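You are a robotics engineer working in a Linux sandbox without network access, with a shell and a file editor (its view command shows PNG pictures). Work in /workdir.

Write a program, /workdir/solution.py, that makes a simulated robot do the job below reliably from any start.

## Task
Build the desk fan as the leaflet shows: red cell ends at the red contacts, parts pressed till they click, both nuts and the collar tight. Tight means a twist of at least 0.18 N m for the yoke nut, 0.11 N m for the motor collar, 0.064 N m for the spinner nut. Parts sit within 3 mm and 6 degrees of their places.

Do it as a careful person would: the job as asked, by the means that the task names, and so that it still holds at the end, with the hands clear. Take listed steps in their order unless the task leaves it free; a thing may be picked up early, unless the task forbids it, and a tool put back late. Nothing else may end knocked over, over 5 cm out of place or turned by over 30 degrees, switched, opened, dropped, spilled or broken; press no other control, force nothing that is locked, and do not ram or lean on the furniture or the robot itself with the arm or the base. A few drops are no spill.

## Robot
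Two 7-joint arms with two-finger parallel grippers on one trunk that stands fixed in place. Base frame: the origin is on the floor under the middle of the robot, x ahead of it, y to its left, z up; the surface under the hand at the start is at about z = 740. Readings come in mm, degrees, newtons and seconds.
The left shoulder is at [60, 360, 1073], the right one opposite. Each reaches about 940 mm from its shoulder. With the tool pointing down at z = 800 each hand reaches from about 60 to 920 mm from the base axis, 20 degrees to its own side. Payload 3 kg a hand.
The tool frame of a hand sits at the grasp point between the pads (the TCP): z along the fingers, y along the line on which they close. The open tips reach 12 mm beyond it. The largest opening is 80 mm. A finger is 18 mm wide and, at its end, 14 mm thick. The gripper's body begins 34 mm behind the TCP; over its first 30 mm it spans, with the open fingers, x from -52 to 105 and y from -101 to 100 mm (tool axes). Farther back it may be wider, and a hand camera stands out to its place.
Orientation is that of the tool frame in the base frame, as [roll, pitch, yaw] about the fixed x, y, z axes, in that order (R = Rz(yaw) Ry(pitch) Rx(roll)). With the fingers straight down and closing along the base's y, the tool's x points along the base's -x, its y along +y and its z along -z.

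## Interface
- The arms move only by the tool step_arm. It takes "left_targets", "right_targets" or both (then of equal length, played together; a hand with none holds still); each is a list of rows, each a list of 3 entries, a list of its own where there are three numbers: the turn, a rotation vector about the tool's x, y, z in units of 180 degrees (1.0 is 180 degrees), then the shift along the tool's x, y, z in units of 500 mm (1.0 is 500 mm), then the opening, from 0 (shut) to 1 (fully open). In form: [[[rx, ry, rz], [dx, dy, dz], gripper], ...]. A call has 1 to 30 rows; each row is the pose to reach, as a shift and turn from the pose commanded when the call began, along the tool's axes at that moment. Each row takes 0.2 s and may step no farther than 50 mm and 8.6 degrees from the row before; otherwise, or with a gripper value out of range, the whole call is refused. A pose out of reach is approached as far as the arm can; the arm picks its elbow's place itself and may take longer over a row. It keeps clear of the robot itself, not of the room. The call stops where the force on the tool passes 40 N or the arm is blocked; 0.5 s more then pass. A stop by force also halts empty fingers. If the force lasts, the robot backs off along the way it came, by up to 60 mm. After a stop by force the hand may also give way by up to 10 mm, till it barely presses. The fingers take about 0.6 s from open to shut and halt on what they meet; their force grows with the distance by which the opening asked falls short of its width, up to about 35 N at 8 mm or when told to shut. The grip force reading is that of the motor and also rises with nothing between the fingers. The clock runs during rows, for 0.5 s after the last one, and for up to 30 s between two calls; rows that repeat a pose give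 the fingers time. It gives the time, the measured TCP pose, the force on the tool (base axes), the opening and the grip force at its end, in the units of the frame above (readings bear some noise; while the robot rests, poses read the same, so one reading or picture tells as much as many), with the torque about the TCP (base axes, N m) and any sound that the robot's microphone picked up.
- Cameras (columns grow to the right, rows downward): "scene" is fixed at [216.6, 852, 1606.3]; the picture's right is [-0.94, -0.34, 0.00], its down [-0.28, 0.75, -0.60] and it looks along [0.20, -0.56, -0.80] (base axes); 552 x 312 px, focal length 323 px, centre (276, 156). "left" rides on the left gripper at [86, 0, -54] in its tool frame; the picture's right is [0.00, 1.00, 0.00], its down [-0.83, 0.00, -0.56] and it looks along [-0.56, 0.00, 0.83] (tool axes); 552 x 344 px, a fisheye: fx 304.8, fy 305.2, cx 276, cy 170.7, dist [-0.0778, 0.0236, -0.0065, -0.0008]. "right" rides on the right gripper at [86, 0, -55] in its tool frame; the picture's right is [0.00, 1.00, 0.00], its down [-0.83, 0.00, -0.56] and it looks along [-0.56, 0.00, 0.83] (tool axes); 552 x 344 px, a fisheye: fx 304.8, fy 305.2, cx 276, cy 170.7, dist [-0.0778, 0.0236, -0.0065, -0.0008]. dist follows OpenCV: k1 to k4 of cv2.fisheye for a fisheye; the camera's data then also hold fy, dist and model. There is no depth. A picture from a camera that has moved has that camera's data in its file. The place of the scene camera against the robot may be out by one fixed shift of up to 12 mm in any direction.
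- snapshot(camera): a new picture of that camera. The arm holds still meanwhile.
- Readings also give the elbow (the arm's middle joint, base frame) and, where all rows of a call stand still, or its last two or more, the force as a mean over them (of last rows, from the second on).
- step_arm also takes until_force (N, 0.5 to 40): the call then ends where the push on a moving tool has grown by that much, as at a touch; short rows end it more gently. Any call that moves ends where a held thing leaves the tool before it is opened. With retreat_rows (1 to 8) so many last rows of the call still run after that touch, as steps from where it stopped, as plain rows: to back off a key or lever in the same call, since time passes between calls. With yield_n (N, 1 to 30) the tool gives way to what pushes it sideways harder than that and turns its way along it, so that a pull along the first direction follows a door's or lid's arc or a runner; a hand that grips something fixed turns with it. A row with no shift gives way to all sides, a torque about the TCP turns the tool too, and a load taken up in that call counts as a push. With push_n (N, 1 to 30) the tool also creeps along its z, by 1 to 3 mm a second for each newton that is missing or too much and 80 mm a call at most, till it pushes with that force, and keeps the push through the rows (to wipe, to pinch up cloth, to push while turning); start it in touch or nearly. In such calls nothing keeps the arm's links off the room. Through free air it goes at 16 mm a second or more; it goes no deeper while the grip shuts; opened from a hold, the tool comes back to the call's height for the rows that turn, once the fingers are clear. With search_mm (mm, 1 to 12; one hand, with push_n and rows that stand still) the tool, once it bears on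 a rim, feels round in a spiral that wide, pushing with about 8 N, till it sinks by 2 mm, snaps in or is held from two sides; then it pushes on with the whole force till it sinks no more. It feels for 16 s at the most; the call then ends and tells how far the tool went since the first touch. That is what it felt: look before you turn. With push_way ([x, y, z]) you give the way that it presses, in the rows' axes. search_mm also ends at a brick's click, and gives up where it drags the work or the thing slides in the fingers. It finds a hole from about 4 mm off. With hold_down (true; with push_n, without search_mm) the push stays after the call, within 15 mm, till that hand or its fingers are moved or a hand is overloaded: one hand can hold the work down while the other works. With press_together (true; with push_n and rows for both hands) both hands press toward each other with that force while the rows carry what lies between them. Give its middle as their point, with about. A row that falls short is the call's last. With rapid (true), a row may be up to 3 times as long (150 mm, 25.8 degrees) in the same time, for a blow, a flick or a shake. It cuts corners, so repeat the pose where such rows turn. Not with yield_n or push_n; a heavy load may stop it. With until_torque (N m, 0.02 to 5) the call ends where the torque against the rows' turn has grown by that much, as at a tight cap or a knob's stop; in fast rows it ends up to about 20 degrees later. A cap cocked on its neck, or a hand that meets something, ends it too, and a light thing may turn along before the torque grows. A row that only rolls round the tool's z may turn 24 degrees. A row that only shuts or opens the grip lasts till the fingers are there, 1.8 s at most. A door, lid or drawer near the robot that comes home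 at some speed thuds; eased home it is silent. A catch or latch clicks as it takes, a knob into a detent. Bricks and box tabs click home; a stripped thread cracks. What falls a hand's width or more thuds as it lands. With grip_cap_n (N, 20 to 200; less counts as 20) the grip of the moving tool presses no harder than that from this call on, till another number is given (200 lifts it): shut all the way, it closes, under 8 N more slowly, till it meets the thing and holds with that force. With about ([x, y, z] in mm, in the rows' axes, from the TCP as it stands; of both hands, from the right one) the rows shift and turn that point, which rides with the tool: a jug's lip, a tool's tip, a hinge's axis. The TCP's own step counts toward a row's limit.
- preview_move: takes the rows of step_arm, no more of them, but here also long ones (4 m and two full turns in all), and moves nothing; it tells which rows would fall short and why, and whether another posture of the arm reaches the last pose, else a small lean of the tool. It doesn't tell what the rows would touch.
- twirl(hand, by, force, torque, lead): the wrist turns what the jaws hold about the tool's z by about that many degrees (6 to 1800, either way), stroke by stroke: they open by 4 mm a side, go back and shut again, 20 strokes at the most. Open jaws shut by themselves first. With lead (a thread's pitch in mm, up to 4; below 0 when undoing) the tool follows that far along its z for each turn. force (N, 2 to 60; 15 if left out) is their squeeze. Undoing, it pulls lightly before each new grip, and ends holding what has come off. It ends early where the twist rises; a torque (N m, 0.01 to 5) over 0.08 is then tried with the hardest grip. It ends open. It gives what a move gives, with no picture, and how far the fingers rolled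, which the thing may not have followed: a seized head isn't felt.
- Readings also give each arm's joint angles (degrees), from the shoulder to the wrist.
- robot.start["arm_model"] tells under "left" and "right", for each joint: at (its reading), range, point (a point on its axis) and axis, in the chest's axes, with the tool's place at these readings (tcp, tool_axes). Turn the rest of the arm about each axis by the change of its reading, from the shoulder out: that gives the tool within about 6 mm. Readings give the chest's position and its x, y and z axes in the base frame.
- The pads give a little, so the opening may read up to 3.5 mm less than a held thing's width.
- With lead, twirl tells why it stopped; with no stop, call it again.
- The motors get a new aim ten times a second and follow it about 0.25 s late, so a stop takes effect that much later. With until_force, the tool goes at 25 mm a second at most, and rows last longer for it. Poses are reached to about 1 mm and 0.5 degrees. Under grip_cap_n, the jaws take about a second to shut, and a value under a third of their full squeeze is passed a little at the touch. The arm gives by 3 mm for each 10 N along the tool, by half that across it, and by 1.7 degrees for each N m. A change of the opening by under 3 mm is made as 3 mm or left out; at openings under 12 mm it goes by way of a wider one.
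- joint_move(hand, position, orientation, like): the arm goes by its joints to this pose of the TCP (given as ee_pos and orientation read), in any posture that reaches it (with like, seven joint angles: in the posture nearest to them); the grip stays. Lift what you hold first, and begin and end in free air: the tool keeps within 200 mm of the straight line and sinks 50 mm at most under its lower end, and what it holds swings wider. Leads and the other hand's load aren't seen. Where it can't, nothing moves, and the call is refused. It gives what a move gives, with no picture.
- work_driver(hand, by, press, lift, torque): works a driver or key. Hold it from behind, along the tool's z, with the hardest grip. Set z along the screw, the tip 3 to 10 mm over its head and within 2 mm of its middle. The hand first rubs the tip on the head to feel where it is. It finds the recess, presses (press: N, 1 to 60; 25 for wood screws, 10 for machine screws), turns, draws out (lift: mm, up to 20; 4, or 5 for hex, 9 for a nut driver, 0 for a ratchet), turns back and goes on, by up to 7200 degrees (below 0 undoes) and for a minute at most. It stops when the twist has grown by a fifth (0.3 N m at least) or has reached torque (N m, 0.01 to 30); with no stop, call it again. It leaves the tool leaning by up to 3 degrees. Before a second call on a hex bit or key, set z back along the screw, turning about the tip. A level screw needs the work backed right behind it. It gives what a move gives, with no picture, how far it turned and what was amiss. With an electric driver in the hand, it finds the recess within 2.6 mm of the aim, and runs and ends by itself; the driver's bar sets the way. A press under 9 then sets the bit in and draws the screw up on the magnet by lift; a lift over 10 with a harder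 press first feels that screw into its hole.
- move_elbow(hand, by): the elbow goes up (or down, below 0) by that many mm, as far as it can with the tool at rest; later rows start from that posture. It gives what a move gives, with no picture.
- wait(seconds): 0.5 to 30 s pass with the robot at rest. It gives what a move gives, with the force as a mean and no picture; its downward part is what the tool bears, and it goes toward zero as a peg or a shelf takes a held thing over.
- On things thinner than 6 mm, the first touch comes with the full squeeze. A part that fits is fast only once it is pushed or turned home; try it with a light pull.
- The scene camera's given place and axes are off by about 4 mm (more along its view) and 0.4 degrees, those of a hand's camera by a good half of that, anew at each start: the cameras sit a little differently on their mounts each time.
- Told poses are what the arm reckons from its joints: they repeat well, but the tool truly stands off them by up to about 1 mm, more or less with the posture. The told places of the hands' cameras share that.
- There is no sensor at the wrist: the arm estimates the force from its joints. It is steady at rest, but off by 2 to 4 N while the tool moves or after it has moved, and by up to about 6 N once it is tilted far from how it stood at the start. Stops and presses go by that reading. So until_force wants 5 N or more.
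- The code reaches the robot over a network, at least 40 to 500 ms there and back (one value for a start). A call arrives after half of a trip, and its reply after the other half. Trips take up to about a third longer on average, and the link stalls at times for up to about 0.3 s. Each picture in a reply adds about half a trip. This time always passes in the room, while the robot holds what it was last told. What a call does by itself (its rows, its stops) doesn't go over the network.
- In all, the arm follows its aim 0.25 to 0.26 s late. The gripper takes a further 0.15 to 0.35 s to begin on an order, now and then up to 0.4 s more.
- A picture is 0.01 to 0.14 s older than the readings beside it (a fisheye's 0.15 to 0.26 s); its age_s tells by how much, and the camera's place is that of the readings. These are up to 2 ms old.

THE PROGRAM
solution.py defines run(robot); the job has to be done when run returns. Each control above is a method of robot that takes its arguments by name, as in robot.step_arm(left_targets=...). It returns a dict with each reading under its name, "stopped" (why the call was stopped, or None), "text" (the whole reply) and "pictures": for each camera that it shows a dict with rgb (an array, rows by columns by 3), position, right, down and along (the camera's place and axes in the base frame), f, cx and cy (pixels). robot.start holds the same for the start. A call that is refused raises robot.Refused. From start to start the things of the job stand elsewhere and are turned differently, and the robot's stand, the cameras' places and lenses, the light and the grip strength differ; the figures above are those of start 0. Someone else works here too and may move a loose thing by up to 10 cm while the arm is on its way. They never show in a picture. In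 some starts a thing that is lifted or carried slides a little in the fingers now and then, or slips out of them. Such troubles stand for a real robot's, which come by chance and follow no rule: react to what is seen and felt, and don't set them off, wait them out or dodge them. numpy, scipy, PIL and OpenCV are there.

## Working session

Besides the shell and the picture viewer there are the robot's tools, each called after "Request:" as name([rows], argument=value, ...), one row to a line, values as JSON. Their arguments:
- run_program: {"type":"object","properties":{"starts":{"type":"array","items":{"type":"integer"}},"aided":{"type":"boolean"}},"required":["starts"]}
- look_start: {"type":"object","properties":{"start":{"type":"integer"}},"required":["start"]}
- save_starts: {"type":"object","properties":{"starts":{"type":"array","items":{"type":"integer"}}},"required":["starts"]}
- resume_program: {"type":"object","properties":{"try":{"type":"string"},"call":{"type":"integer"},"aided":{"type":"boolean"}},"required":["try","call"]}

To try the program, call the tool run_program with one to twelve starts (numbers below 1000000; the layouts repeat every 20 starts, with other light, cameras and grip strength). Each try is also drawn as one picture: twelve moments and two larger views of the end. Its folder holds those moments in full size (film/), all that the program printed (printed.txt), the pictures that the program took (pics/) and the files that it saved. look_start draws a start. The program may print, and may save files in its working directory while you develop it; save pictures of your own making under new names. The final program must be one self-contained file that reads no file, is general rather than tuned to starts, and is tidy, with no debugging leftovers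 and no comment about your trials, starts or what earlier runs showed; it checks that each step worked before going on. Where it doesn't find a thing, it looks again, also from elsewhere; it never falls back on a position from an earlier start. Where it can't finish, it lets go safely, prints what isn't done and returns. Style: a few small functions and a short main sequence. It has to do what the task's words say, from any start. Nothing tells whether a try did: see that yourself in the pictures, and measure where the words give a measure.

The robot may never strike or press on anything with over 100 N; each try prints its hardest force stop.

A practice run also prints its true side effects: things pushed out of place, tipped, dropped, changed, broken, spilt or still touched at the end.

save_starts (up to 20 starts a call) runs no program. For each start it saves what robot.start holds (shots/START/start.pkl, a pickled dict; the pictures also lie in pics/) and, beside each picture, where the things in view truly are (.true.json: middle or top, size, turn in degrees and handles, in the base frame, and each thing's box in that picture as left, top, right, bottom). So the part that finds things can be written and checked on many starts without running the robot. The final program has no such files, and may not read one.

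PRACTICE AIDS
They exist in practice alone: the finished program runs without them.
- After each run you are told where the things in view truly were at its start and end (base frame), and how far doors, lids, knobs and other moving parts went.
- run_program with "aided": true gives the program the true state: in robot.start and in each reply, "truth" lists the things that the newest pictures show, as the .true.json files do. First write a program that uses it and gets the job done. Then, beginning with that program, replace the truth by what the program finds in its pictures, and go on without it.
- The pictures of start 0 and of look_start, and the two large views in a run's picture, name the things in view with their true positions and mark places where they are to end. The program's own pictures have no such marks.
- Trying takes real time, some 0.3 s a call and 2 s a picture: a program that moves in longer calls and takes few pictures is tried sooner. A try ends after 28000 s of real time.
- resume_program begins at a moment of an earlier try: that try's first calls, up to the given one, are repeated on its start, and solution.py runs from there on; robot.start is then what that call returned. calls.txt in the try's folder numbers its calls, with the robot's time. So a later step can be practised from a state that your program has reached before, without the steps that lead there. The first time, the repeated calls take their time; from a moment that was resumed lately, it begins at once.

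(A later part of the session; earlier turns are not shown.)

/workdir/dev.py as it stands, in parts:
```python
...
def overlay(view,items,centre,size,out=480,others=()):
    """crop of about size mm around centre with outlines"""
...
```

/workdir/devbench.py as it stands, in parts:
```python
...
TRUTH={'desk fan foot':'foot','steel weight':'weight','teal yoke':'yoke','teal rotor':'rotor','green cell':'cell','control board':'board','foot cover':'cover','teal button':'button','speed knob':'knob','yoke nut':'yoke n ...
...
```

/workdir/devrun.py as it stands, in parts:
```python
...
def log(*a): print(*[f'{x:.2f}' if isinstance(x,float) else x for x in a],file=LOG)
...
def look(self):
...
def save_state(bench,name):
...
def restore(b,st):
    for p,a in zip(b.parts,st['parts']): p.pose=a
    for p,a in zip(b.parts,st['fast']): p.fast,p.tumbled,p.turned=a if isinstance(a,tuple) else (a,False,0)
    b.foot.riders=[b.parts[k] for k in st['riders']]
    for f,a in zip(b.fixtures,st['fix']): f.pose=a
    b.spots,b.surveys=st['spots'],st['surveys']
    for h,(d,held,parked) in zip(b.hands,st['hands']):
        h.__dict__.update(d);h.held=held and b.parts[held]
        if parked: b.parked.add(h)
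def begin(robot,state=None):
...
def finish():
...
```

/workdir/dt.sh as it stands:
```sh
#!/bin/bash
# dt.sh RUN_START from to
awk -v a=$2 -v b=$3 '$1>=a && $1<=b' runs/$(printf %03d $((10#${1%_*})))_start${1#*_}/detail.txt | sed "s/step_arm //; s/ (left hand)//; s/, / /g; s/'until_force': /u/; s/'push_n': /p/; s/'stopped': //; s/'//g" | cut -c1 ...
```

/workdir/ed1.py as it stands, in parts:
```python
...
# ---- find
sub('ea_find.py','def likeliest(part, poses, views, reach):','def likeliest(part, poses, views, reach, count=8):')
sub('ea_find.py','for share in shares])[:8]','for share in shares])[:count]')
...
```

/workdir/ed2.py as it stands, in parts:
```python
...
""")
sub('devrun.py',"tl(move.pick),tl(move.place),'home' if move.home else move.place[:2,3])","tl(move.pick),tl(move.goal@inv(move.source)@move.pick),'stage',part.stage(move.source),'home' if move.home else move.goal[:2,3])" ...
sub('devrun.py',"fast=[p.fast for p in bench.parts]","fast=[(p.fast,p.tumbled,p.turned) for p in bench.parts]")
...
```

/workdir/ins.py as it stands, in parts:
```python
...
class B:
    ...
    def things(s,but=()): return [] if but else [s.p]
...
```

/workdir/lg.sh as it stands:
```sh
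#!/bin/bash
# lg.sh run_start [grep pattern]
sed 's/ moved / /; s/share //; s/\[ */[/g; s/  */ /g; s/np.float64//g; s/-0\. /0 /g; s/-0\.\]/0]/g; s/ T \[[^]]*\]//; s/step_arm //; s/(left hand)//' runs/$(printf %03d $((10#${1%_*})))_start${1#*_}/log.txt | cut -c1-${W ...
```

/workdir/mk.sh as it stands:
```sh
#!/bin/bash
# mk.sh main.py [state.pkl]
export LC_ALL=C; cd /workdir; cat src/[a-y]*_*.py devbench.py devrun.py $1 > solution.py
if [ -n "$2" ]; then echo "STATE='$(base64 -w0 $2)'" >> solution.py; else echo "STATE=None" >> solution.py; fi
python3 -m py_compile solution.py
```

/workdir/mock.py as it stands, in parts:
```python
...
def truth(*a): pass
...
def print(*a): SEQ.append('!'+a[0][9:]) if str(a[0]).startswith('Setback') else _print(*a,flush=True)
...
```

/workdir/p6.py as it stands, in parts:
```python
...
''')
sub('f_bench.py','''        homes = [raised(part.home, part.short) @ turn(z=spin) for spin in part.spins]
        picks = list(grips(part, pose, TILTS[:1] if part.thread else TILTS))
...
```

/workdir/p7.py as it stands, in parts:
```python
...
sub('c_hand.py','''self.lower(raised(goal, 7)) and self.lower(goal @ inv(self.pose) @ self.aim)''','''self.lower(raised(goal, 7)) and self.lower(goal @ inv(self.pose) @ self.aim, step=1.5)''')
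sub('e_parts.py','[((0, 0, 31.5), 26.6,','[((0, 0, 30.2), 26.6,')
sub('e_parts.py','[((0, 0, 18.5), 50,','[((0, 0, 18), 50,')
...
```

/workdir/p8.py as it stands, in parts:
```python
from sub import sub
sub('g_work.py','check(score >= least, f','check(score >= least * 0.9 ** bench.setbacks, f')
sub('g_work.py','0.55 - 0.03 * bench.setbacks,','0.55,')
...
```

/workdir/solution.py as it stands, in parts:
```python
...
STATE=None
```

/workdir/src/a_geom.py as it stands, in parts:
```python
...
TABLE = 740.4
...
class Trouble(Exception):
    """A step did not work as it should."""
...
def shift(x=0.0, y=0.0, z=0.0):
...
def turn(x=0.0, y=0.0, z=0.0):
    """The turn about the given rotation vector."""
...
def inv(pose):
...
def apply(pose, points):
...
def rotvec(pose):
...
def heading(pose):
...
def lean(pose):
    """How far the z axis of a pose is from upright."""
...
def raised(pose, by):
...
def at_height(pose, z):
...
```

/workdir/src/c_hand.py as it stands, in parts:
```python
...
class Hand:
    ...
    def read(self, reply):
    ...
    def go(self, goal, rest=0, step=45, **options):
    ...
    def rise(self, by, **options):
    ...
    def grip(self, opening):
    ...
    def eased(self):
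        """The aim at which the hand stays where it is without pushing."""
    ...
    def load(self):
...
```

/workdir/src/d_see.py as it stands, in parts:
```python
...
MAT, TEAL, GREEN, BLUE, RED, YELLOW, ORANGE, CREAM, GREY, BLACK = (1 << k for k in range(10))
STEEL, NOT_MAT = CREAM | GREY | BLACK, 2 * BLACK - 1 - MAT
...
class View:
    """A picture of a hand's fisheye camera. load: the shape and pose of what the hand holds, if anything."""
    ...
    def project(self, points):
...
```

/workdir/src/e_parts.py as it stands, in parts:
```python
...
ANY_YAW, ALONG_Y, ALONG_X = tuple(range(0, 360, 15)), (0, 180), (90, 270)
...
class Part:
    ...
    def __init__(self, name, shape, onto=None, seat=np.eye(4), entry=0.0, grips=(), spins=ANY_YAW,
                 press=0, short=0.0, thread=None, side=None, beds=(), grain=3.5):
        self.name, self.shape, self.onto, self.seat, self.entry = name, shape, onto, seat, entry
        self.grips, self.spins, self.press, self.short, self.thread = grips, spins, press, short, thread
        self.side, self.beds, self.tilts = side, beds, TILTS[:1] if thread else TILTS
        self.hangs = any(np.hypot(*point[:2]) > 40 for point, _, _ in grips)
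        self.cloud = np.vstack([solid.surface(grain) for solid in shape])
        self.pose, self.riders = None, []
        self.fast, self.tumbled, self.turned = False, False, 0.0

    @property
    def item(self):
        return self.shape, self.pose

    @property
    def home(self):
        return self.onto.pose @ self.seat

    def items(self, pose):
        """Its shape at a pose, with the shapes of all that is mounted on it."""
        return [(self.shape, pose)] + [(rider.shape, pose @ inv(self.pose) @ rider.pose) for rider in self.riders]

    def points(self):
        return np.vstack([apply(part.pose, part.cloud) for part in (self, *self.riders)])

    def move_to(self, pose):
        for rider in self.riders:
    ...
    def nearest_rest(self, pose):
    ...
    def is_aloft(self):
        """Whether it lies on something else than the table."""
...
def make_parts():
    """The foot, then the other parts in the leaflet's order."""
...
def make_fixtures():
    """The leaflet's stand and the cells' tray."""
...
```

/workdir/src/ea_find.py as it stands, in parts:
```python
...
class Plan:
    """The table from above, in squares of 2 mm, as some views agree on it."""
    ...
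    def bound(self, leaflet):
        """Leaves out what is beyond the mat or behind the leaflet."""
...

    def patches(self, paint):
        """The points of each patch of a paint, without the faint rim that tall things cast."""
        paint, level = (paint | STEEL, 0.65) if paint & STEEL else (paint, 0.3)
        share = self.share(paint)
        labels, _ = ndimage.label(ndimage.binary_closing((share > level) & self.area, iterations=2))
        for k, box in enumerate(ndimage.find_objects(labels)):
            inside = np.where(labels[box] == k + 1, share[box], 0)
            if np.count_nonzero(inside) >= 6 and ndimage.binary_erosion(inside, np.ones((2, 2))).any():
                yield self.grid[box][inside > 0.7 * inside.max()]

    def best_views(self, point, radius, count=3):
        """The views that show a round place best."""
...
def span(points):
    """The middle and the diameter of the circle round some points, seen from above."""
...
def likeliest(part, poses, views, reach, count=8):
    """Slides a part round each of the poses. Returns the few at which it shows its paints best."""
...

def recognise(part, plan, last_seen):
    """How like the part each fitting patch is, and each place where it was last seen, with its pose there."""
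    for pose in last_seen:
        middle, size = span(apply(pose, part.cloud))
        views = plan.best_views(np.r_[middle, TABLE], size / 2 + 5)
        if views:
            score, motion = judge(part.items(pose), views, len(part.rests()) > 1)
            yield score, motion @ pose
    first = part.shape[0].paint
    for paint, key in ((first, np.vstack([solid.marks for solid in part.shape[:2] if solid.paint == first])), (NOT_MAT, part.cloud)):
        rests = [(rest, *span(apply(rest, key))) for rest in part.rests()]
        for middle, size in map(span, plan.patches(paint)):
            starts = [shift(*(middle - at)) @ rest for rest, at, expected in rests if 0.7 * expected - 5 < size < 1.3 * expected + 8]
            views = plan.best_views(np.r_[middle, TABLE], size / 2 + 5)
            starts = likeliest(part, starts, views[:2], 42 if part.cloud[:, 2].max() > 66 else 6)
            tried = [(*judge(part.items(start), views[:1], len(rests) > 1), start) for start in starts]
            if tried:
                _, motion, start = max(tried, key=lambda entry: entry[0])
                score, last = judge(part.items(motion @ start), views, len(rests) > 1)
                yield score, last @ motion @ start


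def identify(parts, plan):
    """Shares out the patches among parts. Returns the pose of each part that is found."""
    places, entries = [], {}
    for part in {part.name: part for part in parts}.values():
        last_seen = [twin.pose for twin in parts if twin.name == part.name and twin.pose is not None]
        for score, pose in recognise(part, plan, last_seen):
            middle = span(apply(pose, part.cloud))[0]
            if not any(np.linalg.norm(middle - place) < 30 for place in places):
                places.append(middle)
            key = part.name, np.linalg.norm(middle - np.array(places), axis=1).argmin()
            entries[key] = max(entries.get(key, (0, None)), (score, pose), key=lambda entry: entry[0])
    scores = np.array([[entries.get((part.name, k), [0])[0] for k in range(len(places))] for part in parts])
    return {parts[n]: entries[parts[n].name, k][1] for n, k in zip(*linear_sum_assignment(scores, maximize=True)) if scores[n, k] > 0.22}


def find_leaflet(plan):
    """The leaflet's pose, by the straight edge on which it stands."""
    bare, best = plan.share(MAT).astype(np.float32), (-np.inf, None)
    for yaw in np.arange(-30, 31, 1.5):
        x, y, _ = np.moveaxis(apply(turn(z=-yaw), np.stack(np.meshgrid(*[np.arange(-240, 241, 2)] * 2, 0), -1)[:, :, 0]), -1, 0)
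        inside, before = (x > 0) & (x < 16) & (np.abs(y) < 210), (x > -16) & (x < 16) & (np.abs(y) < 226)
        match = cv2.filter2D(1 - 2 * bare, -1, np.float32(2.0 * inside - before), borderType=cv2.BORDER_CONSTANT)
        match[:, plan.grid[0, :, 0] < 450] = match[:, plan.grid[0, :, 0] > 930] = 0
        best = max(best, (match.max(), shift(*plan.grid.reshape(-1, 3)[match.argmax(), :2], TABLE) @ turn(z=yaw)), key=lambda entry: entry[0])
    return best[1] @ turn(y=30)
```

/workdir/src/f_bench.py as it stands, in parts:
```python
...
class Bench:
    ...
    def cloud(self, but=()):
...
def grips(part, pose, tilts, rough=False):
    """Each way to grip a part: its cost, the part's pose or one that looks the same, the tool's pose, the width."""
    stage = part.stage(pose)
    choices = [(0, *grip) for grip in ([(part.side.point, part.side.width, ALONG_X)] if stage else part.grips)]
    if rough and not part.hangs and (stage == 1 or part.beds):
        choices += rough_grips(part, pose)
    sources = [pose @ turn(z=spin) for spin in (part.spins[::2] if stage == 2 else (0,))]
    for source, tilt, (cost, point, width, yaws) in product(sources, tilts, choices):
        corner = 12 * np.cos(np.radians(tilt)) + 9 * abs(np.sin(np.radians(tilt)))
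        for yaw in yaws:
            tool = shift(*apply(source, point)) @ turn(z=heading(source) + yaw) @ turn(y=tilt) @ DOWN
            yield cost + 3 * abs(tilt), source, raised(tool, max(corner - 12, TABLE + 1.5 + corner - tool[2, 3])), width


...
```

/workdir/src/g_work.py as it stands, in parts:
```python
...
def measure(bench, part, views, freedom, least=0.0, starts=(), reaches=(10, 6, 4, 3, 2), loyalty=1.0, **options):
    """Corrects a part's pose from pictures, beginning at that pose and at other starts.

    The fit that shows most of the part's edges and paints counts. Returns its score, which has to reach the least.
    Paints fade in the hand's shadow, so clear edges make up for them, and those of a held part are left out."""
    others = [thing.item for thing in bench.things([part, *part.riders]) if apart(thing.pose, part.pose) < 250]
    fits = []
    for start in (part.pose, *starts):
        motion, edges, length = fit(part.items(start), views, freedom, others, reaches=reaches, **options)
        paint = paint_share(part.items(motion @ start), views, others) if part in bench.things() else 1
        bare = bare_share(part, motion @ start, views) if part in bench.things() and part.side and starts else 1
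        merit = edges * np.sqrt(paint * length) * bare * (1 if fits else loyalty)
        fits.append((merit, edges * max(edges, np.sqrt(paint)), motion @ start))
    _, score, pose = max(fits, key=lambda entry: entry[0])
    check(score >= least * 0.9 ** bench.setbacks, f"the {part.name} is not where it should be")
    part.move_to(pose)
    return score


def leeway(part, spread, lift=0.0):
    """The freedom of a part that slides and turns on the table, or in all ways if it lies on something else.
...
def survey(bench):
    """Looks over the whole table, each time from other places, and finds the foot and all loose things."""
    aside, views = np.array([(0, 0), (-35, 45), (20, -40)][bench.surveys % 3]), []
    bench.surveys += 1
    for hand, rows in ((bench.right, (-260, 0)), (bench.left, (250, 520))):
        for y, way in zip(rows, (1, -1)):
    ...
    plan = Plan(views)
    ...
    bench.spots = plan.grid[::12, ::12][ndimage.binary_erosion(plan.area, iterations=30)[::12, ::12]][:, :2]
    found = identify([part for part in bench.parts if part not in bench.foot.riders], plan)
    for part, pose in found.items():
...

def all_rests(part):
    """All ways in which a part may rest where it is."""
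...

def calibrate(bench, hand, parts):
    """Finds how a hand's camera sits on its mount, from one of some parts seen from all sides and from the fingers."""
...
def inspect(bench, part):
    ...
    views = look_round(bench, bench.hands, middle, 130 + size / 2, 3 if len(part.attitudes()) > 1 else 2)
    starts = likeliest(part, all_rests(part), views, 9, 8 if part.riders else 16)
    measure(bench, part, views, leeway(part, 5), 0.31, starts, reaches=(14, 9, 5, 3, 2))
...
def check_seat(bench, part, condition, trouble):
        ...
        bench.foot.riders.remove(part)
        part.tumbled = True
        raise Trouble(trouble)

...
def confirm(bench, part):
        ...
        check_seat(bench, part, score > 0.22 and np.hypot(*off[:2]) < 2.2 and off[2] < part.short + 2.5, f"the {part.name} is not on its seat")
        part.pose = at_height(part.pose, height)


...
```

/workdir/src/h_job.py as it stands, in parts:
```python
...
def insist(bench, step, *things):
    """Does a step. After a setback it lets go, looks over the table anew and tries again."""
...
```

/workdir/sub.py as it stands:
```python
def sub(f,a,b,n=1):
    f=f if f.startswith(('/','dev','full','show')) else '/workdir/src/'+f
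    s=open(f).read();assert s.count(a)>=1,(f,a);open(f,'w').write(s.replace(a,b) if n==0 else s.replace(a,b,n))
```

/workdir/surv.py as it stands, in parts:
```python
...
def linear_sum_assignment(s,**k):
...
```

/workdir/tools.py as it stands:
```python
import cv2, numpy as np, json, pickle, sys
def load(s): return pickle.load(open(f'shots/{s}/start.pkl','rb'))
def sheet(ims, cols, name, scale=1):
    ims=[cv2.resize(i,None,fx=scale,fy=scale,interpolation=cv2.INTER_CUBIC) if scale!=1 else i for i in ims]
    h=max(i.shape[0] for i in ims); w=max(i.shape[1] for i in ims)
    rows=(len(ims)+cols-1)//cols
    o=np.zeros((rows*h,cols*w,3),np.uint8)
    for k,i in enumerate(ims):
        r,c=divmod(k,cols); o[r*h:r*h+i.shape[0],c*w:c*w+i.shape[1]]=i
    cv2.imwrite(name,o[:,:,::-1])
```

```bash
cd /workdir && export OMP_NUM_THREADS=1 && cp -r src old/src_run41 && python3 - <<'E'
from sub import sub
sub('ea_find.py','''    def patches(self, paint):
        """The points of each patch of a paint, without the faint rim that tall things cast."""
        paint, level = (paint | STEEL, 0.65) if paint & STEEL else (paint, 0.3)
        share = self.share(paint)
        labels, _ = ndimage.label(ndimage.binary_closing((share > level) & self.area, iterations=2))
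''','''    def footprint(self, points):
        outline = cv2.convexHull(np.int32(np.rint((points - self.grid[0, 0])[:, :2] / 2)))
        return cv2.fillConvexPoly(np.zeros(self.grid.shape[:2], np.uint8), outline, 1) > 0

    def patches(self, paint, area):
        """The points of each patch of a paint, without the faint rim that tall things cast."""
        paint, level = (paint | STEEL, 0.65) if paint & STEEL else (paint, 0.3)
        share = self.share(paint)
        labels, _ = ndimage.label(ndimage.binary_closing((share > level) & self.area & area, iterations=2))
''')
sub('ea_find.py','''def recognise(part, plan, last_seen):
    """How like the part each fitting patch is, and each place where it was last seen, with its pose there."""
''','''def recognise(part, plan, last_seen, free):
    """How like the part each fitting patch is, and each place where it was last seen, with its pose there.
    As it may touch other things, patches also count for just what lies in the area that those leave free."""
''')
sub('ea_find.py','''        for middle, size in map(span, plan.patches(paint)):
''','''        for middle, size in {size: (middle, size) for area in (True, free) for middle, size in map(span, plan.patches(paint, area))}.values():
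''')
s=open('src/ea_find.py').read()
a=s.index('def identify');b=s.index('def find_leaflet')
s=s[:a]+'''def identify(parts, plan, known):
    """Shares out the patches among parts, so that no two lie in each other. Returns the pose of each that is found."""
    places, entries = [], {}
    taken = {thing: ndimage.binary_dilation(plan.footprint(thing.points()), iterations=2) for thing in known}
    for part in {part.name: part for part in parts}.values():
        last_seen = [twin.pose for twin in known if twin.name == part.name]
        free = ~np.any([area for thing, area in taken.items() if thing.name != part.name], axis=0)
        for score, pose in recognise(part, plan, last_seen, free):
            middle = span(apply(pose, part.cloud))[0]
            if not any(np.linalg.norm(middle - place) < 18 for place in places):
                places.append(middle)
            key = part.name, np.linalg.norm(middle - np.array(places), axis=1).argmin()
            entries[key] = max(entries.get(key, (0, None)), (score, pose), key=lambda entry: entry[0])
    scores = np.array([[entries.get((part.name, k), [0])[0] for k in range(len(places))] for part in parts])
    while True:
        poses = {(n, k): entries[parts[n].name, k][1] for n, k in zip(*linear_sum_assignment(scores, maximize=True)) if scores[n, k] > 0.22}
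        areas = {(n, k): plan.footprint(apply(pose, parts[n].cloud)) for (n, k), pose in poses.items()}
        beaten = [a for a, b in product(areas, areas) if scores[a] < scores[b] and np.sum(areas[a] & areas[b]) > 0.5 * areas[a].sum()]
        if not beaten:
            return {parts[n]: pose for (n, _), pose in poses.items()}
        scores[beaten[0]] = 0


'''+s[b:]
open('src/ea_find.py','w').write(s)
sub('g_work.py','''if part not in bench.foot.riders], plan)''','''if part not in bench.foot.riders], plan, bench.things())''')
E
cat > sur.py <<'E'
# sur.py RUN.. : replay all surveys of runs, compare with truth
from dev import *
import sys,time
exec(open('devbench.py').read())
only=os.environ.get('N')
for d in sorted(sum([glob.glob(f'runs/{r}*') for r in sys.argv[1:]],[])):
    M,F=pickle.load(open(d+'/meta.pkl','rb'));fitted={n for n,_,_ in F}
    ns=[n for n in sorted(M) if abs(M[n]['tool'][2,3]-1050)<4 and n not in fitted];groups=[]
    for n in ns:
        if groups and n-groups[-1][-1]<7 and not (M[n]['side']=='right' and M[groups[-1][-1]]['side']=='left'): groups[-1].append(n)
        else: groups.append([n])
    groups=[g for g in groups if len(g)>8]
    for gi,g in enumerate(groups):
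        if only and gi not in eval(only): continue
        t0=time.time();parts=make_parts();fx=make_fixtures();m=M[g[0]]
        for p,(nm,P,r) in zip(parts,m['parts']):
            p.pose=P
            if r: parts[0].riders.append(p)
        V=[View(dict(M[k],rgb=cv2.imread(f'{d}/p{k:04d}.png')[:,:,::-1]),M[k]['mount']) for k in g]
        plan=Plan(V);fx[0].pose=find_leaflet(plan);plan.area=plan.bound(fx[0].pose)
        T={}
        for k in g:
            for t in M[k]['truth']: T[(t['name'],tuple(np.round(np.array(t['centre'])/8)))]=t
        if gi:
            cs=[t for k in groups[0] for t in M[k]['truth'] if t['name']=='green cell']
            if cs: c=np.array([t['centre'] for t in cs]);c=(c.min(0)+c.max(0))/2;fx[1].pose=shift(*c[:2],TABLE)@turn(z=cs[0]['yaw'])
        loose=[p for p in parts if p not in parts[0].riders]
        Fo=identify(loose,plan,[p for p in parts+fx if p.pose is not None]);out=[]
        for p in loose:
            if p not in Fo: out.append('NO '+p.name);continue
            P=Fo[p];has=[t for t in T.values() if TRUTH.get(t['name'])==p.name]
            if not has: continue
            c=centre_=apply(P,(p.cloud.max(0)+p.cloud.min(0))/2);t_=min(has,key=lambda t:np.hypot(*(c[:2]-t['centre'][:2])));e=np.hypot(*(c[:2]-t_['centre'][:2]))
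            mm=(f' d{e:.0f}' if e>8 else '')+(' L' if p.side and abs(lean(P)-t_['tilt'])>25 else '')
            if mm: out.append(p.name+mm)
        print(d[5:],gi,g[0],f'{time.time()-t0:.0f}s',out,np.round(fx[0].pose[:2,3]),flush=True)
E
cat dev.py | head -20; (N='(0,)' python3 sur.py 041 > s1.txt 2>&1 &  python3 sur.py 041_start105 > s2.txt 2>&1; wait); cat s1.txt s2.txt
```

```text
import os;os.environ["OMP_NUM_THREADS"]=os.environ["OPENBLAS_NUM_THREADS"]="1"
import pickle,glob,sys
src=''.join(open(f).read() for f in sorted(glob.glob('/workdir/src/[a-y]*_*.py')))
exec(src)
from tools import sheet,load
np.set_printoptions(precision=2,suppress=True,linewidth=200)
def overlay(view,items,centre,size,out=480,others=()):
    """crop of about size mm around centre with outlines"""
    c=view.project(np.array(centre,float));h=size/2*305/np.linalg.norm(view.eye-centre);s=out/(2*h)
    M=np.array([[s,0,out/2-s*c[0]],[0,s,out/2-s*c[1]]])
    im=cv2.warpAffine(view.rgb,M,(out,out),flags=cv2.INTER_CUBIC).clip(0,255).astype(np.uint8)
    for k,(shape,pose) in enumerate(items):
        P,_=visible_edges(shape,pose,view,[it for j,it in enumerate(items) if j!=k]+list(others))
        for u in (view.project(apply(pose,P))*s+M[:,2]):
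            cv2.circle(im,(int(round(u[0])),int(round(u[1]))),1,[(255,0,255),(255,255,0),(0,255,255)][k%3],-1)
    return im
def ortho(view,pose,z,half,px=4,grid=10):
    g=np.arange(-half,half,1/px);X,Y=np.meshgrid(g,-g)
    m=view.project(apply(pose,np.dstack([X,Y,z+0*X]))).astype(np.float32)
    im=cv2.remap(view.rgb,m,None,cv2.INTER_CUBIC).clip(0,255).astype(np.uint8)
Still running in the background as job /tmp/bash_jobs.1000/206e7d3aa64a (pid 13376).
```

```bash
cd /workdir && cat s1.txt s2.txt
```

```text
041_start100 0 3 27s [] [796. 196.]
041_start101 0 3 34s ['cap d139', 'cap L'] [690. 160.]
041_start102 0 3 33s ['cap L'] [854. 156.]
041_start103 0 3 30s ['cap L'] [642. 222.]
041_start104 0 3 32s ['cap L'] [648. 140.]
041_start105 0 3 34s ['cap L'] [766.  80.]
041_start106 0 3 32s ['cap L'] [630. 194.]
041_start107 0 3 28s [] [786. 212.]
041_start105 0 3 30s ['cap L'] [766.  80.]
041_start105 1 32 35s ['cap L'] [764.  84.]
041_start105 2 61 34s ['cap L'] [766.  84.]
041_start105 3 109 33s ['cap L'] [768.  84.]
041_start105 4 343 49s ['cap L'] [768.  84.]
041_start105 5 809 73s ['cap L'] [768.  84.]
041_start105 6 1007 60s [] [768.  84.]
041_start105 7 1046 75s [] [768.  84.]
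041_start105 8 1087 58s [] [768.  84.]
041_start105 9 1122 59s [] [768.  84.]
041_start105 10 1155 77s [] [768.  84.]
```

```bash
cd /workdir && cat > t.py <<'E'
from dev import *
exec(open('devbench.py').read())
d='runs/041_start101';M,F=pickle.load(open(d+'/meta.pkl','rb'));g=sorted(M)[:12]
V=[View(dict(M[k],rgb=cv2.imread(f'{d}/p{k:04d}.png')[:,:,::-1]),M[k]['mount']) for k in g]
plan=Plan(V);L=find_leaflet(plan);plan.area=plan.bound(L);parts=make_parts()
for p in parts:
    if p.name in('cap','motor','weight','collar','yoke nut'): print(p.name,[(round(s,2),*np.round(P[:2,3]).astype(int).tolist()) for s,P in recognise(p,plan,[],True) if s>.1])
E
python3 t.py
```

```text
weight [(np.float64(0.12), 870, -457), (np.float64(0.25), 546, -343), (np.float64(0.27), 593, -243), (np.float64(0.2), 653, -200), (np.float64(0.63), 422, -165), (np.float64(0.12), 724, -121), (np.float64(0.25), 748, -114), (np.float64(0.13), 406, 164), (np.float64(0.82), 314, 524), (np.float64(0.12), 870, -457), (np.float64(0.25), 546, -343), (np.float64(0.27), 593, -243), (np.float64(0.2), 653, -200), (np.float64(0.63), 422, -165), (np.float64(0.28), 936, 453), (np.float64(0.82), 314, 524)]
yoke nut [(np.float64(0.26), 866, -443), (np.float64(0.23), 540, -341), (np.float64(0.16), 600, -237), (np.float64(0.13), 652, -202), (np.float64(0.63), 422, -164), (np.float64(0.23), 744, -112), (np.float64(0.16), 413, 190), (np.float64(0.48), 315, 526), (np.float64(0.26), 866, -443), (np.float64(0.23), 540, -341), (np.float64(0.16), 600, -237), (np.float64(0.13), 652, -202), (np.float64(0.63), 422, -164), (np.float64(0.29), 928, 448), (np.float64(0.47), 315, 526)]
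cap [(np.float64(0.21), 870, -465), (np.float64(0.26), 560, -318), (np.float64(0.49), 598, -243), (np.float64(0.49), 635, -200), (np.float64(0.32), 420, -174), (np.float64(0.21), 724, -125), (np.float64(0.52), 743, -120), (np.float64(0.19), 410, 176), (np.float64(0.25), 410, 237), (np.float64(0.45), 317, 525), (np.float64(0.21), 870, -465), (np.float64(0.26), 560, -318), (np.float64(0.49), 598, -243), (np.float64(0.49), 635, -200), (np.float64(0.32), 420, -174), (np.float64(0.25), 945, 441), (np.float64(0.45), 317, 525)]
cap [(np.float64(0.21), 870, -465), (np.float64(0.26), 560, -318), (np.float64(0.49), 598, -243), (np.float64(0.49), 635, -200), (np.float64(0.32), 420, -174), (np.float64(0.21), 724, -125), (np.float64(0.52), 743, -120), (np.float64(0.19), 410, 176), (np.float64(0.25), 410, 237), (np.float64(0.45), 317, 525), (np.float64(0.21), 870, -465), (np.float64(0.26), 560, -318), (np.float64(0.49), 598, -243), (np.float64(0.49), 635, -200), (np.float64(0.32), 420, -174), (np.float64(0.25), 945, 441), (np.float64(0.45), 317, 525)]
motor [(np.float64(0.14), 843, -445), (np.float64(0.18), 561, -321), (np.float64(0.22), 593, -245), (np.float64(0.17), 649, -203), (np.float64(0.18), 422, -168), (np.float64(0.12), 714, -144), (np.float64(0.51), 751, -108), (np.float64(0.11), 402, 147), (np.float64(0.15), 419, 178), (np.float64(0.1), 400, 216), (np.float64(0.2), 316, 523), (np.float64(0.12), 906, -459), (np.float64(0.16), 551, -310), (np.float64(0.22), 593, -245), (np.float64(0.17), 649, -203), (np.float64(0.18), 422, -168), (np.float64(0.51), 751, -108), (np.float64(0.15), 943, 441), (np.float64(0.2), 316, 523)]
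collar [(np.float64(0.86), 542, -334), (np.float64(0.14), 422, -156), (np.float64(0.17), 403, 197), (np.float64(0.15), 308, 524), (np.float64(0.86), 542, -334), (np.float64(0.14), 416, -161), (np.float64(0.16), 737, -118), (np.float64(0.2), 940, 445), (np.float64(0.15), 308, 524)]
```

```bash
cd /workdir && export OMP_NUM_THREADS=1 && python3 - <<'E'
from sub import sub
s=open('src/ea_find.py').read()
a=s.index('def identify');b=s.index('def find_leaflet')
s=s[:a]+'''def sightings(parts, plan, known):
    """Each likeness to a part: its score, the part, its pose. One that may be a piece of a much bigger part counts less."""
    taken = {thing: ndimage.binary_dilation(plan.footprint(thing.points()), iterations=2) for thing in known}
    seen = []
    for part in {part.name: part for part in parts}.values():
        last_seen = [twin.pose for twin in known if twin.name == part.name]
        free = ~np.any([area for thing, area in taken.items() if thing.name != part.name], axis=0)
        seen += [(score, part, pose, plan.footprint(apply(pose, part.cloud))) for score, pose in recognise(part, plan, last_seen, free) if score > 0.22]
    for score, part, pose, area in sorted(seen, key=lambda entry: -entry[0]):
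        piece = any(rival > 0.8 * score and whole.sum() > 1.8 * area.sum() and whole[area].mean() > 0.5 for rival, _, _, whole in seen)
        yield score * (0.6 if piece else 1), part, pose


def identify(parts, plan, known):
    """Shares out the places where something lies among parts. Returns the pose of each part that is found."""
    places, entries = [], {}
    for score, part, pose in sightings(parts, plan, known):
        middle = span(apply(pose, part.cloud))[0]
        if not any(np.linalg.norm(middle - place) < 20 for place in places):
            places.append(middle)
        entries.setdefault((part.name, np.linalg.norm(middle - np.array(places), axis=1).argmin()), (score, pose))
    scores = np.array([[entries.get((part.name, k), [0])[0] for k in range(len(places))] for part in parts])
    return {parts[n]: entries[parts[n].name, k][1] for n, k in zip(*linear_sum_assignment(scores, maximize=True)) if scores[n, k]}


'''+s[b:]
open('src/ea_find.py','w').write(s)
sub('g_work.py','''def calibrate(''','''def perches(part):
    """Ways in which a part may lie askew about where it is, if that is on top of something."""
    tilts, yaws = range(-18, 19, 6), (0,) if part.spins == ANY_YAW else (-7, 0, 7)
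    return [raised(part.pose, z) @ turn(z=yaw) @ turn(x, y) for z, yaw, x, y in product((0, 7), yaws, tilts, tilts) if part.is_aloft()]


def calibrate(''')
sub('g_work.py','''likeliest(part, all_rests(part), views, 9,''','''likeliest(part, all_rests(part) + perches(part), views, 9,''')
E
cat > t.py <<'E'
from dev import *
import time
exec(open('devbench.py').read())
d='runs/041_start103';M,F=pickle.load(open(d+'/meta.pkl','rb'))
class B:
    setbacks=3
    def things(s,but=()): return [p for p in s.parts if p not in but]
b=B();b.parts=parts=make_parts()
for p,(nm,P,r) in zip(parts,M[528]['parts']):
    p.pose=P
    if r: parts[0].riders.append(p)
p=parts[8];p.tumbled=True;print(p.pose[:3,3],p.is_aloft())
ns=[528,530,532];views=[View(dict(M[k],rgb=cv2.imread(f'{d}/p{k:04d}.png')[:,:,::-1]),M[k]['mount']) for k in ns]
t=time.time();st=likeliest(p,all_rests(p)+perches(p),views,9,16);print(time.time()-t)
s=measure(b,p,views,leeway(p,5),0,st,reaches=(14,9,5,3,2));print(s,time.time()-t)
s=measure(b,p,views,leeway(p,1,.5),reaches=(4,3,2));print(s,p.pose[:3,3],lean(p.pose),heading(p.pose),apply(p.pose,(0,0,48)))
sheet([overlay(v,[p.item],apply(p.pose,(0,0,30)),260,400) for v in views],3,'v/a.png')
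E
python3 t.py; (N='(0,)' python3 sur.py 041 040 > s1.txt 2>&1 &  N='(4,5,6,7,8)' python3 sur.py 041_start105 041_start103 > s2.txt 2>&1 &) 
```

```text
[506.13 164.03 767.57] True
4.621037006378174
0.5655281561011962 7.4270830154418945
0.5920980884418022 [508.93 169.07 780.22] 12.242089588006086 -179.9411954564265 [515.33 176.98 827.13]
```

```bash
cd /workdir && export OMP_NUM_THREADS=1 && python3 - <<'E'
from sub import sub
sub('e_parts.py','''        self.fast, self.tumbled, self.turned = False, False, 0.0
''','''        self.fast = self.seated = self.tumbled = False
        self.turned = 0.0
''')
sub('e_parts.py','''    def items(self, pose):
        """Its shape at a pose, with the shapes of all that is mounted on it."""
        return [(self.shape, pose)] + [(rider.shape, pose @ inv(self.pose) @ rider.pose) for rider in self.riders]
''','''    @property
    def body(self):
        """The part itself and what is known to sit on it as it should."""
        return [self] + [rider for rider in self.riders if rider.fast or rider.seated]

    def items(self, pose):
        """The shapes of its body, with their poses, if it were at a pose."""
        return [(self.shape, pose)] + [(rider.shape, pose @ inv(self.pose) @ rider.pose) for rider in self.body[1:]]
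''')
sub('g_work.py','''bench.things([part, *part.riders]) if apart''','''bench.things(part.body) if apart''')
sub('g_work.py','''        part.tumbled = True
        raise Trouble(trouble)''','''        part.seated, part.tumbled = False, True
        raise Trouble(trouble)''')
sub('g_work.py','''        part.pose = at_height(part.pose, height)
''','''        part.pose, part.seated = at_height(part.pose, height), True
''')
s=open('devrun.py').read()
s=s.replace("    b.foot.riders=[b.parts[k] for k in st['riders']]\n","    b.foot.riders=[b.parts[k] for k in st['riders']]\n    for p in b.foot.riders: p.seated=True\n")
open('devrun.py','w').write(s)
E
sed -n 1,200p src/b_kin.py; cat s1.txt s2.txt
```

```text
# ---------------------------------------------------------------- the arms

class Chain:
    """The joints of one arm, to know beforehand what it can reach."""

    def __init__(self, model, chest):
        self.at, self.range = np.array(model["at"]), np.array(model["range"])
        self.points = np.array(model["point"]) + chest
        self.axes = np.array(model["axis"]) / np.linalg.norm(model["axis"], axis=1, keepdims=True)
        self.cross = np.array([np.cross(np.eye(3), axis) for axis in self.axes])
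        self.tool = shift(*(np.array(model["tcp"]) + chest))
        self.tool[:3, :3] = Rotation.from_matrix(np.array(model["tool_axes"]).T).as_matrix()
        self.shoulder = self.points[0]
        self.sense = np.sign(self.axes[0, 2])

    def forward(self, joints):
        """The tool's pose, and a point on each joint's axis with that axis."""
        angles = np.radians(joints - self.at)[:, None, None]
        turns = np.eye(3) + np.sin(angles) * self.cross + (1 - np.cos(angles)) * self.cross @ self.cross
        pose, points, axes = np.eye(4), np.empty((7, 3)), np.empty((7, 3))
        for k, (rotation, point) in enumerate(zip(turns, self.points)):
            points[k], axes[k] = pose[:3, :3] @ point + pose[:3, 3], pose[:3, :3] @ self.axes[k]
            pose[:3, :3] = pose[:3, :3] @ rotation
            pose[:3, 3] = points[k] - pose[:3, :3] @ point
        return pose @ self.tool, points, axes

    def solve(self, goal, joints, rounds=25):
        """The posture near the given one that reaches the goal well inside the joints' limits, or None."""
        for _ in range(rounds):
            pose, points, axes = self.forward(joints)
            miss = np.r_[(goal[:3, 3] - pose[:3, 3]) / 300, cv2.Rodrigues(goal[:3, :3] @ pose[:3, :3].T)[0].ravel()]
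            if np.abs(miss).max() < 3e-3:
                return joints
            jacobian = np.vstack([np.cross(axes, pose[:3, 3] - points).T / 300, axes.T])
            change = jacobian.T @ np.linalg.solve(jacobian @ jacobian.T + 1e-3 * np.eye(6), miss)
            joints = joints + np.degrees(change) * min(1, 0.5 / np.abs(change).max())
            joints = np.clip(joints, self.range[:, 0] + 2, self.range[:, 1] - 2)
        return None

    def track(self, poses, joints):
        for pose in poses:
            joints = None if joints is None else self.solve(pose, joints, 8)
        return joints

    def bearing(self, pose):
        offset = pose[:2, 3] - self.shoulder[:2]
        return np.degrees(np.arctan2(offset[1], offset[0]))

    def arc(self, start, goal, long_way):
        """Tool poses that lead round the shoulder to the goal, the wrist rolling the short or the long way."""
        def polar(pose):
            local = turn(z=-self.bearing(pose)) @ shift(*-self.shoulder) @ pose
            swing, yaw = swing_and_twist(local)
            return np.r_[self.bearing(pose), local[:3, 3], swing, yaw]

        def pose_at(p):
            return shift(*self.shoulder) @ turn(z=p[0]) @ shift(*p[1:4]) @ turn(*p[4:7]) @ turn(z=p[7]) @ DOWN

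        first, change = polar(start), polar(goal) - polar(start)
        change[7] = wrap(change[7]) - long_way * np.copysign(360.0, wrap(change[7]))
        samples = [pose_at(first + s * change) for s in np.linspace(0, 1, 9)]
        count = int(8 * max(max(apart(a, b) / 46, angle_between(a, b) / 8.2) for a, b in zip(samples, samples[1:]))) + 1
        return [pose_at(first + change * (k + 1) / count) for k in range(count)]

    def route(self, joints, start, goal, height):
        """Poses that lead up to a height, round to the goal and down, if the arm can follow them."""
        first, last = at_height(start, height), at_height(goal, height)
        for rise, over in ((first, last), (upright(first), upright(last))):
            for long_way in (False, True):
                across = between(first, rise) + self.arc(rise, over, long_way) + between(over, last)
                legs = between(start, first), across, between(last, goal)
                if self.track(sum(legs, []), joints) is not None:
                    return legs
        return None

    def posture(self, goal):
        """The elbow-up posture for a tool pose, or None."""
        bearing = self.bearing(goal)
        roll = wrap(self.sense * (bearing - swing_and_twist(goal)[1]) - self.range[6].mean()) + self.range[6].mean()
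        far = np.clip((np.linalg.norm(goal[:2, 3] - self.shoulder[:2]) - 400) / 400, -0.5, 1)
        return self.solve(goal, np.array([self.sense * bearing, 10 + 45 * far, 0, 145 - 85 * far, 0, 30 + 40 * far, roll]))

    def slack(self, joints):
        """How many degrees a posture keeps from the nearest limit, a stretched elbow being one."""
        if joints is None:
            return -1.0
        return min((joints - self.range[:, 0]).min(), (self.range[:, 1] - joints).min(), (joints[3] - 40) / 2)

    def strain(self, tool):
        """How awkward a tool pose is: the wrist rolled far or nearly straight, or the elbow swung aside."""
        joints = self.posture(tool)
        if joints is None:
            return np.inf
        return abs(joints[6] - self.range[6].mean()) / 10 + 2 * max(0, 18 - joints[5]) + abs(joints[2]) / 3

040_start92 0 3 26s ['rotor d10'] [688. 284.]
041_start105 11 1188 60s [] [768.  82.]
```

```bash
cd /workdir && export OMP_NUM_THREADS=1 && python3 - <<'E'
from sub import sub
sub('f_bench.py','''    for source, tilt, (cost, point, width, yaws) in product(sources, tilts, choices):
''','''    askew = rotvec(pose @ inv(part.nearest_rest(pose)))
    askew = turn(*askew * (4 < np.linalg.norm(askew) < 20))
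    for source, tilt, (cost, point, width, yaws) in product(sources, tilts, choices):
''')
sub('f_bench.py','''            tool = shift(*apply(source, point)) @ turn(z=heading(source) + yaw)''','''            tool = shift(*apply(source, point)) @ askew @ turn(z=heading(source) + yaw)''')
E
cat > t5.py <<'E'
_release=release
def release(hand):
    if hand.held and hand.held.name=='yoke':
        def tr(w): hand.look();log('  REL',w,hand.pose[:3,3],hand.width);truth('yoke')
        hand.held=None;tr('before');hand.go(hand.eased());hand.grip(max(hand.width+7,14));tr('open');hand.rise(40);tr('risen')
    else: _release(hand)
def run(robot):
    b=begin(robot,STATE)
    try:
        for part in b.parts[8:9]: insist(b,mount,part)
        save_state(b,'done')
    except Trouble as t: print('Not done',t)
    except Exception: log(traceback.format_exc());print('crash')
    finish()
E
./mk.sh t5.py runs/041_start103/state392.pkl; sleep 120; strings s1.txt; strings s2.txt
```

```text
bash: strings: command not found
bash: strings: command not found
```

Request:
resume_program(try="041_start103", call=392, aided=true)

```text
start 103: the program ran to its end; ended at 816 s after 33 calls; force stops 0; side effects: none; picture: runs/042_start103/film.png
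truly, at the start (base frame, mm): desk fan foot middle [504.0, 164.0, 769.0], turned 8.0 degrees; steel weight middle [302.0, 548.0, 750.0], turned -128.0 degrees; teal yoke middle [458.0, 582.0, 789.0], turned 154.0 degrees; teal rotor middle [347.0, -25.0, 752.0], turned -89.0 degrees; green cell middle [316.0, 241.0, 754.0], turned -69.0 degrees; green cell middle [331.0, 200.0, 754.0], turned -69.0 degrees; control board middle [266.0, -133.0, 746.0], turned -60.0 degrees; foot cover middle [301.0, 405.0, 755.0], turned 1.0 degrees; teal button middle [330.0, 134.0, 745.0], turned 76.0 degrees; speed knob middle [290.0, -224.0, 746.0], turned -161.0 degrees; yoke nut middle [376.0, -171.0, 749.0], turned -21.0 degrees; fan drum middle [499.0, 368.0, 774.0], turned -71.0 degrees; pivot cap middle [441.0, -301.0, 747.0], turned 33.0 degrees; pivot cap middle [505.0, -119.0, 747.0], turned -121.0 degrees; fan motor middle [655.0, -118.0, 756.0], turned -43.0 degrees; motor collar middle [450.0, -135.0, 750.0], turned -90.0 degrees
truly, at the end (base frame, mm): desk fan foot middle [505.0, 164.0, 769.0], turned 8.0 degrees; teal yoke middle [505.0, 163.0, 819.0], turned -173.0 degrees; teal rotor middle [347.0, -25.0, 752.0], turned -89.0 degrees; foot cover middle [505.0, 164.0, 767.0], turned 7.0 degrees; teal button middle [492.0, 118.0, 776.0], turned 98.0 degrees; speed knob middle [530.0, 122.0, 777.0], turned -108.0 degrees; yoke nut middle [376.0, -171.0, 749.0], turned -21.0 degrees; fan drum middle [499.0, 368.0, 774.0], turned -71.0 degrees; pivot cap middle [441.0, -301.0, 747.0], turned 33.0 degrees; pivot cap middle [505.0, -119.0, 747.0], turned -121.0 degrees; fan motor middle [655.0, -118.0, 756.0], turned -43.0 degrees; motor collar middle [450.0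, -135.0, 750.0], turned -90.0 degrees; spinner nut middle [247.0, 93.0, 746.0], turned 68.0 degrees; fan guard middle [506.0, -5.0, 752.0], turned -84.0 degrees; hub cap middle [554.0, -158.0, 746.0], turned 175.0 degrees; leaflet middle [742.0, 239.0, 873.0], turned -82.0 degrees
```

```bash
cd /workdir && W=200 ./lg.sh 042_103 | tail -22; ./dt.sh 042_103 412 425; tr -d '\0' < s1.txt; tr -d '\0' < s2.txt
```

```text
 fit inspect 394 yoke 0.60 [0.1 0 0 ] [0. 0 0.] z+0.0 err [0.5 -0.4 -1. ] y-0.0
 pick yoke left tilt 0 0 stage 0 home
 fit pick 398 yoke 0.48 [-0.3 0.4 0. ] [0. 0 -0.1] err [0.2 0. -0.9] y-0.1
 fit pick 398 yoke 0.53 [0.3 -0.4 -0.2] [0. 0 0.1] z+0.2 err [0.5 -0.3 -1.1] y-0.1
 fit pick 403 yoke 0.54 [0.2 0.4 0.4] [0 0. -0.2] z+0.5 err [0.5 0.1 -1.5] y0.1
 width 23.80
 fit regard 406 yoke 0.77 [0 -0.5 -0.1] [0. -0.2 0 ] err [-0.3 0.3 -1.7] y-0.5
 fit regard 408 yoke 0.80 [0 0.1 0. ] [-0.1 0. 0. ] err [0.4 0.2 -1.2] y-0.6
 fit line_up 406 foot 7 0.81 [0.4 -0.2 0. ] [0. 0. 0.] z-0.0 err [0.3 -0.7 0.4] y-0.6
 fit regard 415 yoke 0.80 [0. -0.1 0.3] [0 1. 0.1] err [-0.8 -0.1 -0.6] y0.3
 gap yoke 1.44 [-1.8 -0.6] 0.87 [-0.8 -1.3 -0.1] 0
 REL before [585.1 173.3 838.1] 23.80
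 truth [('yoke', [505.0, 163.0, 819.0], -173.0, 0)]
 REL open [585.1 173.2 838.1] 30.80
 truth [('yoke', [505.0, 163.0, 819.0], -173.0, 0)]
 REL risen [585.5 174. 878.4] 30.80
 truth [('yoke', [505.0, 163.0, 819.0], -173.0, 0)]
 fit follow_foot 423 foot 8 0.81 [-0.4 0.2 0. ] [0 0 0.3] z-0.1 err [-0.1 -0.5 0.5] y-0.3
 fit confirm 423 yoke 0.53 [-0.3 -0.5 0.5] [0. 0. -0.3] err [-0.4 0 -1.5] y0.4
 seat yoke [-0.3 -0.5 0.5] -0.30
== state done call 425 t 815.10
end call 425 t 815.10
412 799.9 l 4  [586.0 173.7 852.2] [-179.7 -0.2 -173.1] F [0.1 -3.0 -2.4] T [0.28 -0.03 0.04] w 23.8 38.8 
413 801.6 l 1 {u7} [586.4 174.1 838.2] [-179.8 -0.2 -173.1] F [-1.7 -2.6 -0.6] T [0.2 -0.18 0.02] w 23.8 39.1 {row 1: touch}
414 802.6 l 1 {u7} [585.1 173.3 838.1] [-179.5 0.0 -173.2] F [-0.8 -1.3 -0.1] T [0.13 -0.11 -0.04] w 23.8 39.4 
417 804.4 l 1  [585.1 173.2 838.1] [-179.5 0.0 -173.2] F [-1.6 -1.7 -0.8] T [0.11 -0.17 -0.05] w 23.8 39.0 
418 806.0 l 1  [585.1 173.2 838.1] [-179.5 0.0 -173.2] F [-1.3 -1.8 -0.8] T [0.1 -0.15 -0.05] w 30.8 0.2 
420 807.3 l 1  [585.5 174.0 878.4] [-179.5 0.1 -173.2] F [-0.2 -1.2 -1.5] T [0.02 -0.01 0.0] w 30.8 0.1 
422 811.0 l 13  [504.2 164.6 939.8] [179.8 -9.9 116.1] F [-1.0 -1.8 -1.7] T [0.16 -0.09 -0.02] w 79.5 0.0 
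424 815.1 l 15  [503.7 163.2 939.5] [-179.8 -10.0 -143.8] F [0.6 -0.9 -1.9] T [-0.03 0.06 0.07] w 79.5 0.1 
040_start92 0 3 26s ['rotor d10'] [688. 284.]
040_start93 0 3 25s ['cap L'] [758. 206.]
040_start94 0 3 30s [] [786. 172.]
040_start95 0 3 29s [] [602. 192.]
040_start97 0 3 29s ['NO cell', 'cap L'] [674. 156.]
040_start99 0 3 28s [] [738. 204.]
041_start100 0 3 27s [] [796. 196.]
041_start101 0 3 33s ['cap d139', 'cap L'] [690. 160.]
041_start102 0 3 29s ['cap L'] [854. 156.]
041_start103 0 3 28s ['cap L'] [642. 222.]
041_start104 0 3 29s ['cap L'] [648. 140.]
041_start105 0 3 32s ['cap L'] [766.  80.]
041_start106 0 3 31s ['cap L'] [630. 194.]
041_start107 0 3 29s [] [786. 212.]
041_start103 4 462 59s ['NO foot', 'cap L'] [644. 224.]
041_start103 5 499 40s ['NO yoke', 'motor d795 L'] [644. 224.]
041_start103 6 586 43s ['NO yoke'] [644. 224.]
041_start103 7 629 35s ['NO yoke'] [644. 222.]
041_start103 8 668 35s ['NO yoke'] [644. 224.]
041_start105 4 343 45s ['cap L'] [768.  84.]
041_start105 5 809 69s ['cap L'] [768.  84.]
041_start105 6 1007 63s [] [768.  84.]
041_start105 7 1046 79s [] [768.  84.]
041_start105 8 1087 60s [] [768.  84.]
tart105 11 1188 60s [] [768.  82.]
```

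```bash
cd /workdir && cat > t.py <<'E'
from dev import *
exec(open('devbench.py').read())
d='runs/'+sys.argv[1];M,F=pickle.load(open(d+'/meta.pkl','rb'));n0=int(sys.argv[2]);g=[n for n in sorted(M) if n>=n0][:12]
V=[View(dict(M[k],rgb=cv2.imread(f'{d}/p{k:04d}.png')[:,:,::-1]),M[k]['mount']) for k in g]
plan=Plan(V);fx=make_fixtures();L=fx[0].pose=find_leaflet(plan);plan.area=plan.bound(L);parts=make_parts()
for p,(nm,P,r) in zip(parts,M[g[0]]['parts']):
    p.pose=P
    if r: parts[0].riders.append(p);p.seated=True
names=sys.argv[3].split(',')
print(sys.argv[1],[(p.name,p.pose[:2,3].round()) for p in parts if p.name in names and p.pose is not None])
for s,p,P in sightings([p for p in parts if p not in parts[0].riders],plan,[p for p in parts+fx if p.pose is not None]):
    if p.name in names: print(f'{p.name} {s:.2f}',span(apply(P,p.cloud))[0].round(),round(lean(P)),plan.footprint(apply(P,p.cloud)).sum(),end='; ')
print()
E
(python3 t.py 041_start101 0 cap,motor > a.txt; python3 t.py 040_start97 0 cell >> a.txt) & python3 t.py 041_start103 499 motor,cap,collar > b.txt; wait; cat a.txt b.txt
```

```text
041_start101 []
cap 0.52 [ 753. -116.] 90 210; motor 0.51 [ 723. -120.] 90 438; motor 0.51 [ 723. -120.] 90 438; cap 0.49 [ 598. -243.] 0 150; cap 0.49 [ 598. -243.] 0 150; cap 0.49 [ 645. -202.] 90 215; cap 0.49 [ 645. -202.] 90 215; cap 0.27 [317. 525.] 0 149; cap 0.27 [317. 525.] 0 149; cap 0.19 [ 420. -174.] 0 141; cap 0.19 [ 420. -174.] 0 141; cap 0.16 [ 555. -327.] 90 208; cap 0.16 [ 555. -327.] 90 208; cap 0.15 [945. 441.] 0 152; cap 0.25 [411. 227.] 90 206; 
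040_start97 []
cell 0.73 [297. 161.] 90 361; 
041_start103 [('cap', array([ 430., -305.])), ('cap', array([ 507., -114.])), ('motor', array([633., -99.])), ('collar', array([ 450., -136.]))]
collar 0.87 [ 449. -135.] 0 545; collar 0.87 [ 449. -135.] 0 545; collar 0.87 [ 449. -135.] 0 545; cap 0.66 [ 504. -119.] 90 205; cap 0.66 [ 504. -119.] 90 205; cap 0.65 [ 439. -300.] 90 202; cap 0.61 [ 507. -118.] 0 140; cap 0.53 [ 443. -299.] 0 142; cap 0.53 [ 443. -299.] 0 142; cap 0.52 [859. 660.] 0 144; cap 0.52 [859. 660.] 0 144; motor 0.50 [853. 652.] 0 225; motor 0.50 [853. 652.] 0 225; motor 0.47 [ 655. -118.] 90 434; motor 0.47 [ 655. -118.] 90 434; motor 0.47 [ 655. -118.] 90 434; cap 0.24 [ 455. -131.] 90 210; cap 0.24 [ 455. -131.] 90 210; cap 0.21 [ 644. -114.] 0 143; cap 0.21 [ 644. -114.] 0 143; cap 0.21 [ 380. -180.] 0 139; cap 0.21 [ 380. -180.] 0 139; cap 0.16 [513. 168.] 0 144; motor 0.24 [314. 222.] 90 443; collar 0.14 [523. 150.] 0 550; motor 0.14 [514. 148.] 90 447; motor 0.23 [ 438. -302.] 0 230; motor 0.23 [ 438. -302.] 0 230; 
```

```bash
cd /workdir && cat > t2.py <<'E'
from dev import *
d='runs/041_start103';M,F=pickle.load(open(d+'/meta.pkl','rb'));g=[n for n in sorted(M) if n>=499][:12]
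V=[View(dict(M[k],rgb=cv2.imread(f'{d}/p{k:04d}.png')[:,:,::-1]),M[k]['mount']) for k in g]
plan=Plan(V);vs=plan.best_views(np.array([853,652,TABLE]),25);print(len(vs),[v.project(np.array([853,652,TABLE])) for v in vs])
L=find_leaflet(plan);A=plan.bound(L)
im=np.dstack([plan.share(MAT)*255,A*120,plan.share(STEEL)*255]).astype(np.uint8).transpose(1,0,2)[::-1,::-1]
sheet([v.rgb.astype(np.uint8) for v in vs[:2]]+[cv2.resize(im,(552,344))],3,'v/a.png')
E
python3 t2.py
```

```text
3 [array([502.37, 225.34]), array([383.88, 239.13]), array([369.72, 337.65])]
```

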